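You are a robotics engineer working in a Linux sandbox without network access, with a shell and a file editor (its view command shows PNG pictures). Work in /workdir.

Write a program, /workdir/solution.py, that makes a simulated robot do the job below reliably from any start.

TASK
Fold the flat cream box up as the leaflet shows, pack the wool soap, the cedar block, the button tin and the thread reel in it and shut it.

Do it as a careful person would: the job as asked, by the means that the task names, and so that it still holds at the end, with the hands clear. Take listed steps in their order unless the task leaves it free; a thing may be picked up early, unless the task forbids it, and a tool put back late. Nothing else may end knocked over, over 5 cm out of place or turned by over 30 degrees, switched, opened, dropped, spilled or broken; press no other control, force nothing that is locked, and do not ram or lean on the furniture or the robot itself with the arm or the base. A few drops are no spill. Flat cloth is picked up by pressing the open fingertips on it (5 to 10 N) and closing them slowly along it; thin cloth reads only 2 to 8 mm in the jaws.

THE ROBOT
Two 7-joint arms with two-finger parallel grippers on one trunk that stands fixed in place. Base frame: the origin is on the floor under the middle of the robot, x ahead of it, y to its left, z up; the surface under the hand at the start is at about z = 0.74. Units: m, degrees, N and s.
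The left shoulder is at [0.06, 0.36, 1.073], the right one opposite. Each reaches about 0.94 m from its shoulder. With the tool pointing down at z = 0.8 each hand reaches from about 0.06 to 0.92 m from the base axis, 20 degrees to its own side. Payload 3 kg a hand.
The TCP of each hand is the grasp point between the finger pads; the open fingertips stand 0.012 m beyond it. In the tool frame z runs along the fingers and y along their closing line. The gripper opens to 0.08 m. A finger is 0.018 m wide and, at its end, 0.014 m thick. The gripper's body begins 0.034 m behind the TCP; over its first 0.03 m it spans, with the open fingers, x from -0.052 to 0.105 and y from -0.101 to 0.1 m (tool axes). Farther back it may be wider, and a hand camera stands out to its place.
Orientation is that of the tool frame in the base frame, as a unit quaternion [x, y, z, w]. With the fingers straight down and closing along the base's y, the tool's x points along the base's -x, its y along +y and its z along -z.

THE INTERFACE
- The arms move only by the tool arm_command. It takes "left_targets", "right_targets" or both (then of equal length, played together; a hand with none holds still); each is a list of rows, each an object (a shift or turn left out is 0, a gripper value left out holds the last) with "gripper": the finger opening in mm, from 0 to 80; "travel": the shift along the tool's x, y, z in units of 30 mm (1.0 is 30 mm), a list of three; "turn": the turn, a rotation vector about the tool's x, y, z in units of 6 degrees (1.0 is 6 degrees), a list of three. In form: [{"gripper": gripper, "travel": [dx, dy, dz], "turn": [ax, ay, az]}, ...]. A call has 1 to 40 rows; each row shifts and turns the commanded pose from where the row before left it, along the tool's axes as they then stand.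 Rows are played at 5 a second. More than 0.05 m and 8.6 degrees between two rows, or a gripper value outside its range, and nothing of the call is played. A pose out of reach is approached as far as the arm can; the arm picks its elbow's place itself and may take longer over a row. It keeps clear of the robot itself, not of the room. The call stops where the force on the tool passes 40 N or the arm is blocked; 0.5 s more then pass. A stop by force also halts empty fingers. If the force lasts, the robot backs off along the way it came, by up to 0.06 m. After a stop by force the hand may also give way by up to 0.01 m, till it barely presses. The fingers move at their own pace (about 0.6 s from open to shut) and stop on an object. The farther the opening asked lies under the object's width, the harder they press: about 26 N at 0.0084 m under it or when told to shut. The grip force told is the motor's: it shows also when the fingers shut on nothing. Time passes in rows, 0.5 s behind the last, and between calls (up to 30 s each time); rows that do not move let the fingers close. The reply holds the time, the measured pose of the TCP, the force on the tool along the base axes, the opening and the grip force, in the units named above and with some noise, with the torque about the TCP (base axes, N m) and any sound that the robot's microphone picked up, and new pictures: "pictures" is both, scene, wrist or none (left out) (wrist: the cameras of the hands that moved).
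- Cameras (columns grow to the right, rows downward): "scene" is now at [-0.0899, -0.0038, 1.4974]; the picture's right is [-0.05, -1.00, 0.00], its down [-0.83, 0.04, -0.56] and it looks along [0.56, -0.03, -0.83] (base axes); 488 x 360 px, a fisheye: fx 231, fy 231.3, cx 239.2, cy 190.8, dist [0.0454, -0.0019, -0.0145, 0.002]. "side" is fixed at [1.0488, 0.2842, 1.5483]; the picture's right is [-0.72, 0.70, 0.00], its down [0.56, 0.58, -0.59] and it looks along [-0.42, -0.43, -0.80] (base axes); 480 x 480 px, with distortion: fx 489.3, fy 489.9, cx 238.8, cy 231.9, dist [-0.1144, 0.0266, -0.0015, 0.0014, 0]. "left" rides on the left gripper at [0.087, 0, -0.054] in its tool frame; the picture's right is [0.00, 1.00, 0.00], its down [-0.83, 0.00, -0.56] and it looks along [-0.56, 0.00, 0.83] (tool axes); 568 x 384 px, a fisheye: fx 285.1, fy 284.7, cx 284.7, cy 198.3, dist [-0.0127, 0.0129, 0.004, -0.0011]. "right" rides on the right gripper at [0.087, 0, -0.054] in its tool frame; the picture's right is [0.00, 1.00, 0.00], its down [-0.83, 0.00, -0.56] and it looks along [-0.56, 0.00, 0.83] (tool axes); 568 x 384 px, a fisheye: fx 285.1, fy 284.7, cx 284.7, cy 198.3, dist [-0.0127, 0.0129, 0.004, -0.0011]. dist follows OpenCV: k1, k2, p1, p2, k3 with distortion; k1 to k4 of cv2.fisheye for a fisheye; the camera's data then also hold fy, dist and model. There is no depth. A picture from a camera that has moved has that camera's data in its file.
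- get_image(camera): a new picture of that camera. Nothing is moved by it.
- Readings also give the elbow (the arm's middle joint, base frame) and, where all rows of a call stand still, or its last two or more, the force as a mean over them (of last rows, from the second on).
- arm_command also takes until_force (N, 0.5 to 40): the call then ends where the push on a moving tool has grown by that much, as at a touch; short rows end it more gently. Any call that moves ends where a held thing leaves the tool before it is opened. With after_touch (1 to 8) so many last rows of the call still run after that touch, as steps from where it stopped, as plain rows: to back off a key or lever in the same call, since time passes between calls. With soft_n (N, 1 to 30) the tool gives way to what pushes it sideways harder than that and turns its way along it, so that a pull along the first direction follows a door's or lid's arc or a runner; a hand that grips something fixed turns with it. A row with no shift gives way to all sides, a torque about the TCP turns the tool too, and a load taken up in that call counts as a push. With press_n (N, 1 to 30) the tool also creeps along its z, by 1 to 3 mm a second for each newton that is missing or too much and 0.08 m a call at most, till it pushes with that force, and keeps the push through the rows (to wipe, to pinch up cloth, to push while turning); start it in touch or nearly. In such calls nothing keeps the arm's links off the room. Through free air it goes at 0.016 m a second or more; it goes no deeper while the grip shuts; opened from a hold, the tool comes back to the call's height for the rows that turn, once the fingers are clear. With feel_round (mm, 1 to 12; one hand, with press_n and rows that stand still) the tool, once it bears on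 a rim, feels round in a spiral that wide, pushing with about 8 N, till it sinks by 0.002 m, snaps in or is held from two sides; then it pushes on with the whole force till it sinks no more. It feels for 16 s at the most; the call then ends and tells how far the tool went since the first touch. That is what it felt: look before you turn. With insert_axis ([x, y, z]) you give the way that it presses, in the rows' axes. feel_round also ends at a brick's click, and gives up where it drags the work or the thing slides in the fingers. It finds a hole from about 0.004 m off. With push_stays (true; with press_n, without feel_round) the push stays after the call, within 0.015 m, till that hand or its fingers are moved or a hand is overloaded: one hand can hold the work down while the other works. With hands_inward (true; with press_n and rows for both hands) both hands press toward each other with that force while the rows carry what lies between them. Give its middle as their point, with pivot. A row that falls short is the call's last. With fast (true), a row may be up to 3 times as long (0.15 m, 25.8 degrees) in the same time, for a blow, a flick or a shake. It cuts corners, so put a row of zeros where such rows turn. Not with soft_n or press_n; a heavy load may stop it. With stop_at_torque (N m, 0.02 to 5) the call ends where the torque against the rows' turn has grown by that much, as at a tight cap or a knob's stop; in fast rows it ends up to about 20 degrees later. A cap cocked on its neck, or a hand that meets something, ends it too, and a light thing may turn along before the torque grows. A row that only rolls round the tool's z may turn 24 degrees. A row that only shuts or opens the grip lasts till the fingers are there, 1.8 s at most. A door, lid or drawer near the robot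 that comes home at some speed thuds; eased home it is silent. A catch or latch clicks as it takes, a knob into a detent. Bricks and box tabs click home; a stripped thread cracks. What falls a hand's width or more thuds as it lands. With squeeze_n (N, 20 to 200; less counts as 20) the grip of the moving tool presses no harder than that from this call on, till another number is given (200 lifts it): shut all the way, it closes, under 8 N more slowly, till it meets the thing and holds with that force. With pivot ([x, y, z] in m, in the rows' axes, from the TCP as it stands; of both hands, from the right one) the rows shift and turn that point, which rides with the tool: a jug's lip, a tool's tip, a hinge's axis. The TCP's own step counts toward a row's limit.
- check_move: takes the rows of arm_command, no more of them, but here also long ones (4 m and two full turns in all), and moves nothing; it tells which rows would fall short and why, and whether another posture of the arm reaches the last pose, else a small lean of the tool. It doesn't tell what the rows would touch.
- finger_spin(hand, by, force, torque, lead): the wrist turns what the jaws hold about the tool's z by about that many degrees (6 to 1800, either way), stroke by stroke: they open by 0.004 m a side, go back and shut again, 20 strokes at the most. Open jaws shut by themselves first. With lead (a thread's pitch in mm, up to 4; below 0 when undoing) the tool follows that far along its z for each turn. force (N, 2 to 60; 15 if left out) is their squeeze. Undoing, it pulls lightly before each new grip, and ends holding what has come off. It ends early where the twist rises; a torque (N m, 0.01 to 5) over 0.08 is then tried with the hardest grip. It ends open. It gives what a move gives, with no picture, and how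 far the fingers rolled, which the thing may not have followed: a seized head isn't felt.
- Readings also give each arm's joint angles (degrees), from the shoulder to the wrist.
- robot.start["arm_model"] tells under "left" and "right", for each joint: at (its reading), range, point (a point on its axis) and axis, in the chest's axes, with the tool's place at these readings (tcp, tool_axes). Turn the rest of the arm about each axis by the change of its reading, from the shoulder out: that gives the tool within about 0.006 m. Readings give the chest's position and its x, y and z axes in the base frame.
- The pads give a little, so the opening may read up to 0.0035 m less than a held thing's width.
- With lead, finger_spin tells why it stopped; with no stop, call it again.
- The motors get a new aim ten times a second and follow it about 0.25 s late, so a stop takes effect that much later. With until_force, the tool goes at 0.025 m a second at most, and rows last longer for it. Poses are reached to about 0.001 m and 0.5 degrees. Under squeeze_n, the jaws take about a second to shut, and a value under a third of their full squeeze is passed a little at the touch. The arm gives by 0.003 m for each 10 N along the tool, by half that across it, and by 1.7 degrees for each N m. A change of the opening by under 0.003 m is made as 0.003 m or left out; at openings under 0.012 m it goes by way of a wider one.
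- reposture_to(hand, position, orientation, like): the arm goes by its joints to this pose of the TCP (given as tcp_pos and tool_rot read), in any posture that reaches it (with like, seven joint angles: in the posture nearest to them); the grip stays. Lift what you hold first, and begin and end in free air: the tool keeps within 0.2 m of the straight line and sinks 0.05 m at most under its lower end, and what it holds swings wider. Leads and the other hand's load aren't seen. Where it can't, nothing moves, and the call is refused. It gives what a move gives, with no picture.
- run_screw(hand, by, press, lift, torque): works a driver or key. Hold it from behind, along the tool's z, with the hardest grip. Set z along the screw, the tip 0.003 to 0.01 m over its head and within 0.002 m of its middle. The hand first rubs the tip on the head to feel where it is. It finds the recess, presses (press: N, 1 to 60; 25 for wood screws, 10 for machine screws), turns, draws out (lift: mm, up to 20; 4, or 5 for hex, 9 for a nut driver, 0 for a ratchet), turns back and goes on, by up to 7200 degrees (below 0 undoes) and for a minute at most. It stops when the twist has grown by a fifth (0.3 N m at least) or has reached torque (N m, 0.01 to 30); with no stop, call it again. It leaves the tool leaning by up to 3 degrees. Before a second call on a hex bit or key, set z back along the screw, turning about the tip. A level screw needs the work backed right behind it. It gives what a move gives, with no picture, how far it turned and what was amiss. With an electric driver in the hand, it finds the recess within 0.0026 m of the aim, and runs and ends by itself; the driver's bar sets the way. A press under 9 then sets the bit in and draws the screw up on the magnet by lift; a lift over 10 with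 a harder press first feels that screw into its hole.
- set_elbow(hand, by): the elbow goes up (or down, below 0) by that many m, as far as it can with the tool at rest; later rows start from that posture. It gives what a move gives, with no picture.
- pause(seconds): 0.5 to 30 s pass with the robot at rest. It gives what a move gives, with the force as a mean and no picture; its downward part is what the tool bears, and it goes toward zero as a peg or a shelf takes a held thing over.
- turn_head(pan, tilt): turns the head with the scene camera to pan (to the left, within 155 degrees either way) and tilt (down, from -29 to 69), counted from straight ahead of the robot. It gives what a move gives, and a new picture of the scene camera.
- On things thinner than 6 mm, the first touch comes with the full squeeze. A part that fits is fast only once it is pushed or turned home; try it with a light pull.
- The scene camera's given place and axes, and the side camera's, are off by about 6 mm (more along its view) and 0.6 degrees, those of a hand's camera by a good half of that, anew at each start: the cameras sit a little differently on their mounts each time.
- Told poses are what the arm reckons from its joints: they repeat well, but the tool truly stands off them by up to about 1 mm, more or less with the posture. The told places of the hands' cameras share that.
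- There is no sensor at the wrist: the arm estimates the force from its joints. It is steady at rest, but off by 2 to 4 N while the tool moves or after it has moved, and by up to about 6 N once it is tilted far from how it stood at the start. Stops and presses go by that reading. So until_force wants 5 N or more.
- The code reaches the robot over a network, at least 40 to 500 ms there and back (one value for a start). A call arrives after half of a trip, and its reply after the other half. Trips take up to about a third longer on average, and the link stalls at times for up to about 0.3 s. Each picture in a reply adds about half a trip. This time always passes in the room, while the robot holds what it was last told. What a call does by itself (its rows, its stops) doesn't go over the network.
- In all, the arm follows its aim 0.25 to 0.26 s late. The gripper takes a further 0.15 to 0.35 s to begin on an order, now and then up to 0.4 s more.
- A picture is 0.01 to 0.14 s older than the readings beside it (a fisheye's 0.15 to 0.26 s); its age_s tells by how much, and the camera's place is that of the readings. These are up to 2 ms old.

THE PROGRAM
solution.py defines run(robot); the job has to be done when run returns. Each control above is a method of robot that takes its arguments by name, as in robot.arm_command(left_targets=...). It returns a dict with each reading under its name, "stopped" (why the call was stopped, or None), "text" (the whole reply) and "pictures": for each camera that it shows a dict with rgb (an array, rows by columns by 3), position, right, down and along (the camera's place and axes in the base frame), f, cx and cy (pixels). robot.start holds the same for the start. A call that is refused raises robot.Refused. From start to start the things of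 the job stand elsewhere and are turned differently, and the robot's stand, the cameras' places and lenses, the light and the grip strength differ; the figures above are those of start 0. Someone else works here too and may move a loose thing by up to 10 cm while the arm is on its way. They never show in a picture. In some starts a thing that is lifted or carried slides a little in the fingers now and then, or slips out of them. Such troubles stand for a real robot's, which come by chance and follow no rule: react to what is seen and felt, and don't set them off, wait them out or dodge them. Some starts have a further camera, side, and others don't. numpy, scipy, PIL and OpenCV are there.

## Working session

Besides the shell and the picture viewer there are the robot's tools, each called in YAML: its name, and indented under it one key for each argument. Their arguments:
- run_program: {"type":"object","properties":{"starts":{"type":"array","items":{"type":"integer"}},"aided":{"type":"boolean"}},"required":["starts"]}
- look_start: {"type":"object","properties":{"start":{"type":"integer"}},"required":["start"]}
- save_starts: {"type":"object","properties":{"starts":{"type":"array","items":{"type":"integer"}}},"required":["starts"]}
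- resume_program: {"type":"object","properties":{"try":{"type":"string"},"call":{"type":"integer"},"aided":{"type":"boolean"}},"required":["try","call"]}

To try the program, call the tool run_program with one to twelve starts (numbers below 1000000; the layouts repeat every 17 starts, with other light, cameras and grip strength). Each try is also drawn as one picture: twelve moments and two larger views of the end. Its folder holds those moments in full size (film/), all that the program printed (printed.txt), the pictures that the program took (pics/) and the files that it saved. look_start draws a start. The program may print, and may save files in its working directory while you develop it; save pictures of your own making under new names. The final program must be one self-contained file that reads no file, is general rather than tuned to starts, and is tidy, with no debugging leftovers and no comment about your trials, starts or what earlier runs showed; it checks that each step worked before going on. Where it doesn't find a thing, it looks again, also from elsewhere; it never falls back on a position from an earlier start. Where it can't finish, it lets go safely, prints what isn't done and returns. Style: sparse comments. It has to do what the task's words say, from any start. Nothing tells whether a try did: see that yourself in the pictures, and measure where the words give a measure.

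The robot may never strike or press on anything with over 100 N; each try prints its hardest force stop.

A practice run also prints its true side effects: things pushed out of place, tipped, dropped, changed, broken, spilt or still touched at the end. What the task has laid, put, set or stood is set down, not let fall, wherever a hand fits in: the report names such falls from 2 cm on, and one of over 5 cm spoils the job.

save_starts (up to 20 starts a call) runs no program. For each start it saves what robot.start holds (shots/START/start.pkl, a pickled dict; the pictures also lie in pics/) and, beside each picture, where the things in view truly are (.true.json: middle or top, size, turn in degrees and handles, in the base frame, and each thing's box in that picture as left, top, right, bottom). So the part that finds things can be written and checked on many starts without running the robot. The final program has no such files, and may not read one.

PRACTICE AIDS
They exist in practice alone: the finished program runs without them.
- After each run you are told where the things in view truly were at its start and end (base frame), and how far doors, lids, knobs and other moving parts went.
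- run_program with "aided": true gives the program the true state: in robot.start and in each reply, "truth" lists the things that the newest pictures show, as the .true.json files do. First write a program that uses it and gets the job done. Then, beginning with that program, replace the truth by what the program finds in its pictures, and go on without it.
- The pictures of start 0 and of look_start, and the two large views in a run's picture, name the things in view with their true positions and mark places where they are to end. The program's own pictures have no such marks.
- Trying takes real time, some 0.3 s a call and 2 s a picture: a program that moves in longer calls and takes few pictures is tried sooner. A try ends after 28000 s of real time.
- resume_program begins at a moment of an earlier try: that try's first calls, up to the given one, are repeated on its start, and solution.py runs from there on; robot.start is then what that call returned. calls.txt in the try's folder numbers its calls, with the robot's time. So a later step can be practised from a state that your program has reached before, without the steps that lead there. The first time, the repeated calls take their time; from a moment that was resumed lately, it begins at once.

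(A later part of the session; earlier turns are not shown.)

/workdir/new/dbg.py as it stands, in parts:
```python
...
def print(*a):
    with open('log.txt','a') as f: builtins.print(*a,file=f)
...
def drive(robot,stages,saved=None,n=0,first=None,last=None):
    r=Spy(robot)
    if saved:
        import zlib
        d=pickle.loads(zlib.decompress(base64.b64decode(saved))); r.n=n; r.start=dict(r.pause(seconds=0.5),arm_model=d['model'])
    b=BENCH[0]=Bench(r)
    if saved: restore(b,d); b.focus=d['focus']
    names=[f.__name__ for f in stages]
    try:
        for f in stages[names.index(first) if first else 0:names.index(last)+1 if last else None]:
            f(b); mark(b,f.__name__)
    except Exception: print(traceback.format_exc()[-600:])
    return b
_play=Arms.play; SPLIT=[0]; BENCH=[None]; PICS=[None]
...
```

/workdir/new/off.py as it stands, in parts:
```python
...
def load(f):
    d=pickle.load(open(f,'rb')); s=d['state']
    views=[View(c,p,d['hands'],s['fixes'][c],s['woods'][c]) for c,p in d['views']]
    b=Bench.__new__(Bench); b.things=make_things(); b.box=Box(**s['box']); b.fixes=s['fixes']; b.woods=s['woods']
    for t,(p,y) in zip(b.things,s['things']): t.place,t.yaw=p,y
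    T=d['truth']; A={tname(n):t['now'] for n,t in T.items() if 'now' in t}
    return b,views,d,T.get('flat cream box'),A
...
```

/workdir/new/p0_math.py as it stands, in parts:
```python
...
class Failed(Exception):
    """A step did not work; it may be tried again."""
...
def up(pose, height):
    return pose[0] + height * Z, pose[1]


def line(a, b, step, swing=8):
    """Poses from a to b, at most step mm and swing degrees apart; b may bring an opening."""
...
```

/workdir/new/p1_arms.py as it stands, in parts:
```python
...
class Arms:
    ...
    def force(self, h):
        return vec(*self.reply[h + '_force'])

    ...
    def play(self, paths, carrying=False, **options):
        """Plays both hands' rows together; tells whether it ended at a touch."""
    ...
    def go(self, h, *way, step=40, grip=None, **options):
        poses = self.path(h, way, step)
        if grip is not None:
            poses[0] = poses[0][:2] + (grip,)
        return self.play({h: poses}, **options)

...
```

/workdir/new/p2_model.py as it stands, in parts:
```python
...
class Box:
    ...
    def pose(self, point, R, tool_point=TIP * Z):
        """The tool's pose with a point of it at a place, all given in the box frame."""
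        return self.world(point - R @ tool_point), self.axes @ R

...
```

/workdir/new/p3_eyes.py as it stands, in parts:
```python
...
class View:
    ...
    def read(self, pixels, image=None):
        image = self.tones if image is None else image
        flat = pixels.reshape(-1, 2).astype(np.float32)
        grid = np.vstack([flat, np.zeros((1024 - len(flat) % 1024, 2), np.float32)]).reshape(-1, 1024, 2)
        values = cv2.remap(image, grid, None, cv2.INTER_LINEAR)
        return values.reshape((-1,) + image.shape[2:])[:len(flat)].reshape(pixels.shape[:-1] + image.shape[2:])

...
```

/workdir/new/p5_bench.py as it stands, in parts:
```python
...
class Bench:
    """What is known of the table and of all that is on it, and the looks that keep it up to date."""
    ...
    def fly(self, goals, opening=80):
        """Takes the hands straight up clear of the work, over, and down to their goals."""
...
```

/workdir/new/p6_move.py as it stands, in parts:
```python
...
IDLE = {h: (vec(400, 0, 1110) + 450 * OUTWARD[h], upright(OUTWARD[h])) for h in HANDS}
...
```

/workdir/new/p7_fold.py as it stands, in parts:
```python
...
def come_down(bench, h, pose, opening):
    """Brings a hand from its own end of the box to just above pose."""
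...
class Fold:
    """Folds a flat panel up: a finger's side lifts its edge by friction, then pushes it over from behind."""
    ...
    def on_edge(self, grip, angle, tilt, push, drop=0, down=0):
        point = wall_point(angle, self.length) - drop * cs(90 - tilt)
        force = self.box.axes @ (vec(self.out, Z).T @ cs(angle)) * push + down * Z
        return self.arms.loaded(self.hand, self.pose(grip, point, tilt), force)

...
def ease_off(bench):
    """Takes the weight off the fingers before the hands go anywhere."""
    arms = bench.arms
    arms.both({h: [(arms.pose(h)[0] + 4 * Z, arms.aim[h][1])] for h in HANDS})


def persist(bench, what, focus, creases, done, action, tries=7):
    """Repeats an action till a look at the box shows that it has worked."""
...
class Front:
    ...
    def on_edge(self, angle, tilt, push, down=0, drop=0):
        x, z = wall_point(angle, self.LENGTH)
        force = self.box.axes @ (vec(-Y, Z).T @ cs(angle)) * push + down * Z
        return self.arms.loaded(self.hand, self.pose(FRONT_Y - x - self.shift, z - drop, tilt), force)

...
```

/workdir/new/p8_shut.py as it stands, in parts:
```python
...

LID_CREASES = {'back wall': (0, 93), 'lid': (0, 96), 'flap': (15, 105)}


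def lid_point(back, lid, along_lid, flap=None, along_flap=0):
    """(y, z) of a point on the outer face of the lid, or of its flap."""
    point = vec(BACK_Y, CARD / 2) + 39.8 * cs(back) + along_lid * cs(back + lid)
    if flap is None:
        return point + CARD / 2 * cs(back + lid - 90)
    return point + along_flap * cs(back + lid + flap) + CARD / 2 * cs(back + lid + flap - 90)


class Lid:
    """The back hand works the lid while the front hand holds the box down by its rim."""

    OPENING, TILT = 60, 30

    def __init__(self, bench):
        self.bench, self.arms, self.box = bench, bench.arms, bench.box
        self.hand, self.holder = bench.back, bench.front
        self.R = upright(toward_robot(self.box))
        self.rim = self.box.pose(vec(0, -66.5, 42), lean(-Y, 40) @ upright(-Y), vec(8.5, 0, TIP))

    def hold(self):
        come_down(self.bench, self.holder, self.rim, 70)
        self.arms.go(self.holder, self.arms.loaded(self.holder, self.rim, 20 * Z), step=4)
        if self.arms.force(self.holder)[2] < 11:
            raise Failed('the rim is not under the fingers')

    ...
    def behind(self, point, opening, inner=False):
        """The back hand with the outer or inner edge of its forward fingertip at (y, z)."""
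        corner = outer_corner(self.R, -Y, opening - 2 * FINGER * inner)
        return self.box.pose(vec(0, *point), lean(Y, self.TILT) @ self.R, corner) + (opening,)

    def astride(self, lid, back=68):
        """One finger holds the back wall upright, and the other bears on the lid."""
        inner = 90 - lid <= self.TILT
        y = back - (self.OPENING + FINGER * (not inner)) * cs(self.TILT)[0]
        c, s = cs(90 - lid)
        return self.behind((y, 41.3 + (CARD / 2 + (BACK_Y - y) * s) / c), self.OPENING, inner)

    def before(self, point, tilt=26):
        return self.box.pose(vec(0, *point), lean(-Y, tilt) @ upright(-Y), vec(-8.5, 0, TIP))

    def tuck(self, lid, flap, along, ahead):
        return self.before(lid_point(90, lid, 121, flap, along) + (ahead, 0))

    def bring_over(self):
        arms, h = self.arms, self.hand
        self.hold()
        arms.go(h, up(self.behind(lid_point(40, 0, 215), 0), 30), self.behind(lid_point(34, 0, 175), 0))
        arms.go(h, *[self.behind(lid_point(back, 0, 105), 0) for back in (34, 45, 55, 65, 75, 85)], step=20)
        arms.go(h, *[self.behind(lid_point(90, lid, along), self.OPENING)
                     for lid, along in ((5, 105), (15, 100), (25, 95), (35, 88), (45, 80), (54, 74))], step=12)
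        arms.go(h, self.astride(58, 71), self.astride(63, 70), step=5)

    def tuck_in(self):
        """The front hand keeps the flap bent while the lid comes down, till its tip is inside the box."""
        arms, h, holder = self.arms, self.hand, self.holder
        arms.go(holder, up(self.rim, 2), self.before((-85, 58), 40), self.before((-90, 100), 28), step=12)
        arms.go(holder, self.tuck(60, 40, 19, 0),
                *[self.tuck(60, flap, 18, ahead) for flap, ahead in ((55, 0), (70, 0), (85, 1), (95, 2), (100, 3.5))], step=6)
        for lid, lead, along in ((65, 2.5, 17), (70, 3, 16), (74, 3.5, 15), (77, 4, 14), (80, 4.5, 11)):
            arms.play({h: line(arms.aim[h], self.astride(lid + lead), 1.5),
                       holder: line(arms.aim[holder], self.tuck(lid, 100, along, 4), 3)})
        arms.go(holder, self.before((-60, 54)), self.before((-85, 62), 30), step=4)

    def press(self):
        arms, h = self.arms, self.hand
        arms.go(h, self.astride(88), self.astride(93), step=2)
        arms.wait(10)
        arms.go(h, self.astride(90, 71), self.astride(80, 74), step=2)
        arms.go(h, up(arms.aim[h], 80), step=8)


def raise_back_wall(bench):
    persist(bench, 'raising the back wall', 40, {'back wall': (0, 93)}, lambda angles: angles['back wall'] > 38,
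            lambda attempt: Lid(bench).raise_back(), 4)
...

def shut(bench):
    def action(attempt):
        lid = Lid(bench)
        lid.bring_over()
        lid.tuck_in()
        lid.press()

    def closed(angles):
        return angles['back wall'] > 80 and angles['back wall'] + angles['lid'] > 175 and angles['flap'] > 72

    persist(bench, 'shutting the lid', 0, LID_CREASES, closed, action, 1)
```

View /workdir/runs/092_start9/film.png

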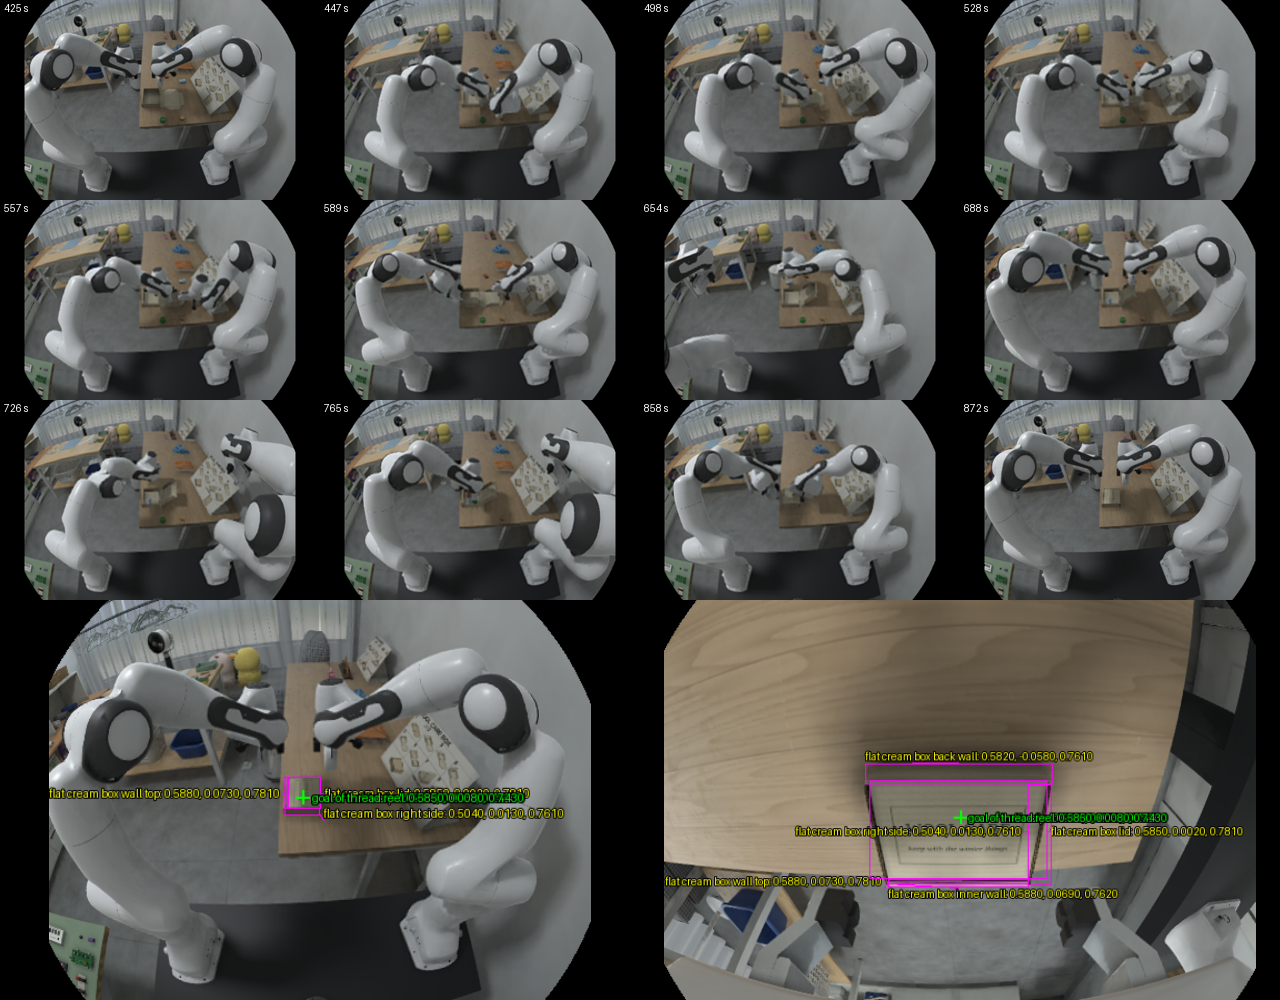

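```bash
cd /workdir; grep -n "class Fold" -A62 dev/g_fold.py | cut -c1-260; awk '$1>=239 && $1<=302' runs/091_start9/trace.txt | grep -E "lift|push_over|feel" | cut -c1-130
```

```text
3:class Fold:
4-    def __init__(s,job,h,name,hinge,out,L,cam,places,leans=(14,20),push=12,g=0):
5-        s.j,s.b,s.box,s.h,s.name,s.hinge,s.out,s.L,s.cam=job,job.b,job.box,h,name,hinge,out,L,cam
6-        s.places,s.leans,s.push,s.off=places,leans,push,0; s.g=g
7-    def frame(s,k,al):
8-        R0=upright(s.cam)
9-        if s.g: al=min(al,0.4*al)
10-        return lean(s.out,al)@lean(s.cam,s.leans[k])@R0,V(8,-(12.8+s.g/2)*np.sign(R0[:,1]@s.out),12)
11-    def pose(s,k,q,al):
12-        return s.box.pose(s.hinge+(s.places[k]+s.out*(q[0]+s.off)+Z*q[1])/1000,*s.frame(k,al))
13-    def tip(s,k):
14-        p,R=s.b.meas(s.h); q=(s.box.B.T@(p+R@s.frame(k,0)[1]-s.box.o)-s.hinge)*1000
15-        return np.array([q@s.out-s.off,q[2]])
16-    def edge(s,k,th,al,F,drop=0,N=0):
17-        c,n=cs(th); q=wall_point(th,s.L)-drop*np.array(cs(90-al))
18-        return s.b.loaded(s.h,s.pose(k,q,al),s.box.B@(s.out*c+Z*n)*F+N*Z)
19-    def keys(s):
20-        P=s.pose(0,(s.L+8,0),-3)
21-        return [P,s.pose(0,(s.L+4,22),6),s.pose(1,(s.L+2,20),10),s.pose(1,wall_point(150,0.72*s.L),0)]
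22-    def first(s):
23-        b,h,L=s.b,s.h,s.L
24-        P=s.pose(0,(L+4,0),-3); s.j.enter(h,P,s.g,d=0.04)
25-        b.go(h,up(P,0.002),b.loaded(h,P,3*Z),step=0.005)
26-        for F in (7,s.push,s.push,s.push):
27-            b.go(h,s.edge(0,0,-3,F,N=3),step=0.003); d=s.tip(0)[0]-L; s.off+=d
28-            if F>7 and d>-0.8: break
29-        s.j.log(h,'touch %.1f %.1f'%(s.off,d))
30-        b.go(h,*[s.edge(0,th,np.interp(th,[8,42],[-3,8]),s.push) for th in range(4,47,6)])
31-        d=b.give(h)@s.box.B@s.out*1000; s.j.log(h,'lifted %.1f'%d)
32-        b.go(h,s.pose(0,(L+4,22),5),s.pose(1,(L+6,14),0))
33-        return d>1
34-    def second(s,t0,top,dwell):
35-        b,h,L=s.b,s.h,s.L
36-        x,z=wall_point(t0,L); d0=min(max(z-1,0),0.36*L)
37-        P=s.pose(1,(x+6,z-d0),0)
38-        if np.linalg.norm(P[0]-b.aim[h][0])>0.025: s.j.enter(h,P,s.g,d=0.04)
39-        way=[P]
40-        for th in np.arange(t0,85,7):
41-            way.append(s.edge(1,th,np.interp(th,[20,45,60,90],[0,10,10,0]),np.interp(th,[35,70],[9,0]),np.interp(th,[45,75],[d0,0.28*L])))
42-        for th in np.linspace(min(92,top),top,int((top-92)/8)+2):
43-            c,n=cs(th); way.append(b.loaded(h,s.pose(1,wall_point(th,0.72*L),0),s.box.B@(s.out*n-Z*c)*np.interp(th,[92,140],[4,8])))
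44-        b.go(h,*way,step=0.008); b.rep=b.r.pause(seconds=dwell); s.j.log(h,'over %s'%np.round(s.tip(1)-wall_point(top,0.72*L),1))
45-        b.go(h,*[s.pose(1,wall_point(th,0.72*L),0) for th in np.linspace(top,60,6)],s.pose(1,(L*0.8,55),0),pictures='wrist')
46-SHOULDER={'left':np.array([0.06,0.36,1.073]),'right':np.array([0.06,-0.36,1.073])}
47-def leeway(poses):
48-    wrist={h:P[0]-0.207*P[1][:,2] for h,P in poses.items()}; room=[]
49-    for h,P in poses.items():
50-        d=SHOULDER[h]-wrist[h]; z=P[1][:,2]
51-        room.append(0.712-np.linalg.norm(d-0.088*unit(d-d@z*z)))
52-        for k in set(poses)-{h}:
53-            v=(wrist[k]-wrist[h])[:2]; t=np.clip(v@d[:2]/(d[:2]@d[:2]),0,1)
54-            room.append(np.linalg.norm(v-t*d[:2])-0.16)
55-    return min(room)
56-def stance(s,h,x,y,tilt):
57-    return s.box.pose(V(x,y,3),lean(s.side[h],tilt)@upright(s.side[h]),V(8,0,12))
58-def fold_panel(s,options,top,goal,dwell=10):
59-    b=s.b
60-    room=[min(leeway({f.h:P,H:stance(s,H,x,y[i>1],21)}) for i,P in enumerate(f.keys())) for f,H,x,y,g in options]
61-    options=[options[i] for i in np.argsort(room)[::-1]]; print('room',np.round(room,3))
62-    t0=0
63-    for attempt in range(6):
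64-        f,H,x,y,g=options[0]
65-        def pin(k):
243 438 come_down<feel_edge l F[2 -5 22] R[123.9 179.5 57.8] lag[0.2 0.2 0.2] F[0 2 1] g0
244 441 come_down<feel_edge l F[2 -5 22] R[123.3 179.3 10.3] lag[-0.4 0 -0.3] F[0 1 1] g0
245 443 feel_edge<lift l F[2 -5 22] R[123.1 179.1 2.8] lag[-0.8 -0.1 1.2] F[1 2 5] g0
246 444 feel_edge<lift l F[1 -5 22] R[120.9 179.3 3 ] lag[3 -0.1 0.9] F[10 2 7] g0
247 445 feel_edge<lift l F[1 -5 22] R[120.9 179.3 3 ] lag[3.4 -0.2 0.5] F[10 2 7] g0
248 447 lift<action l F[-1 -3 22] R[110.9 178.6 19.3] lag[0.1 -0.7 -0.4] F[1 0 0] g0
249 449 lift<action l F[-1 -4 22] R[126.5 192.5 17.2] lag[-0.5 0.1 0.5] F[1 0 1] g0
258 464 come_down<push_over l F[1 -5 24] R[126.5 192.5 58.4] lag[0.9 0.1 -0.3] F[0 0 1] g0
259 467 come_down<push_over l F[1 -5 24] R[124.7 192.4 12.1] lag[-0.9 -0.1 0.4] F[0 -1 2] g0
260 472 push_over<action l F[-1 -3 24] R[68.8 191.7 12.4] lag[-0.6 -0.6 1.7] F[1 1 6] g0
262 486 push_over<action l F[-1 -3 23] R[113.2 191.9 57.9] lag[-0.6 -0.6 0.2] F[0 1 0] g0
271 502 come_down<feel_edge l F[5 -2 21] R[-122.9 178.9 58.4] lag[0.7 -0.4 0.8] F[0 1 -0] g0
272 505 come_down<feel_edge l F[6 -3 22] R[-123.8 180 10.7] lag[-0.1 0.8 0.1] F[0 3 1] g0
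273 506 feel_edge<lift l F[6 -2 21] R[-123.5 179.5 3 ] lag[0 0.3 1.6] F[1 2 3] g0
274 507 feel_edge<lift l F[6 -2 22] R[-120.1 179.7 3 ] lag[-2.4 0.8 2.2] F[-8 0 3] g0
275 508 feel_edge<lift l F[6 -2 21] R[-120.1 179.7 3 ] lag[-3.4 1.1 2.6] F[-9 2 5] g0
276 510 lift<action l F[6 -2 22] R[-112.4 180.2 19.9] lag[-3.2 1.5 2.1] F[-10 1 2] g0
277 512 lift<action l F[5 -2 21] R[-126.6 192.1 17.3] lag[-0.3 -0.4 0.6] F[0 1 0] g0
278 518 push_over<action l F[5 -1 21] R[-69.7 191.6 12.5] lag[-0.9 -0.7 2.7] F[2 1 6] g0
280 531 push_over<action l F[5 -2 21] R[-114.9 193.2 57.4] lag[-0.7 0.7 -0.3] F[1 2 0] g0
289 549 come_down<feel_edge l F[5 -6 25] R[46.3 310.8 58.5] lag[0.2 -0.1 -0.7] F[1 2 1] g70
290 552 come_down<feel_edge l F[5 -5 25] R[45.2 310.4 12.8] lag[-0.9 -0.4 0.6] F[0 1 1] g70
291 553 feel_edge<lift l F[4 -6 24] R[45.8 310.4 4.3] lag[-0.4 -0.4 1.2] F[0 1 2] g70
292 554 feel_edge<lift l F[4 -6 25] R[46.1 307.1 4.4] lag[-0.3 2.3 1.1] F[2 7 4] g68
293 555 feel_edge<lift l F[4 -6 25] R[46.2 306.7 4.5] lag[-0.4 3.8 1.1] F[0 10 4] g68
294 558 lift<action l F[4 -6 25] R[46.3 300 18.6] lag[-0.4 4.2 0.6] F[-1 8 -0] g68
295 559 lift<action l F[5 -6 25] R[45.4 313 16.7] lag[-0.8 0.2 1 ] F[-1 0 -0] g70
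296 562 push_over<action l F[4 -5 24] R[45.8 274.8 26.6] lag[-0.4 0.8 1.4] F[-1 4 3] g69
298 566 push_over<action l F[3 -6 24] R[45.9 301.3 56.8] lag[-0.2 0.6 0.1] F[-2 1 -0] g70
```

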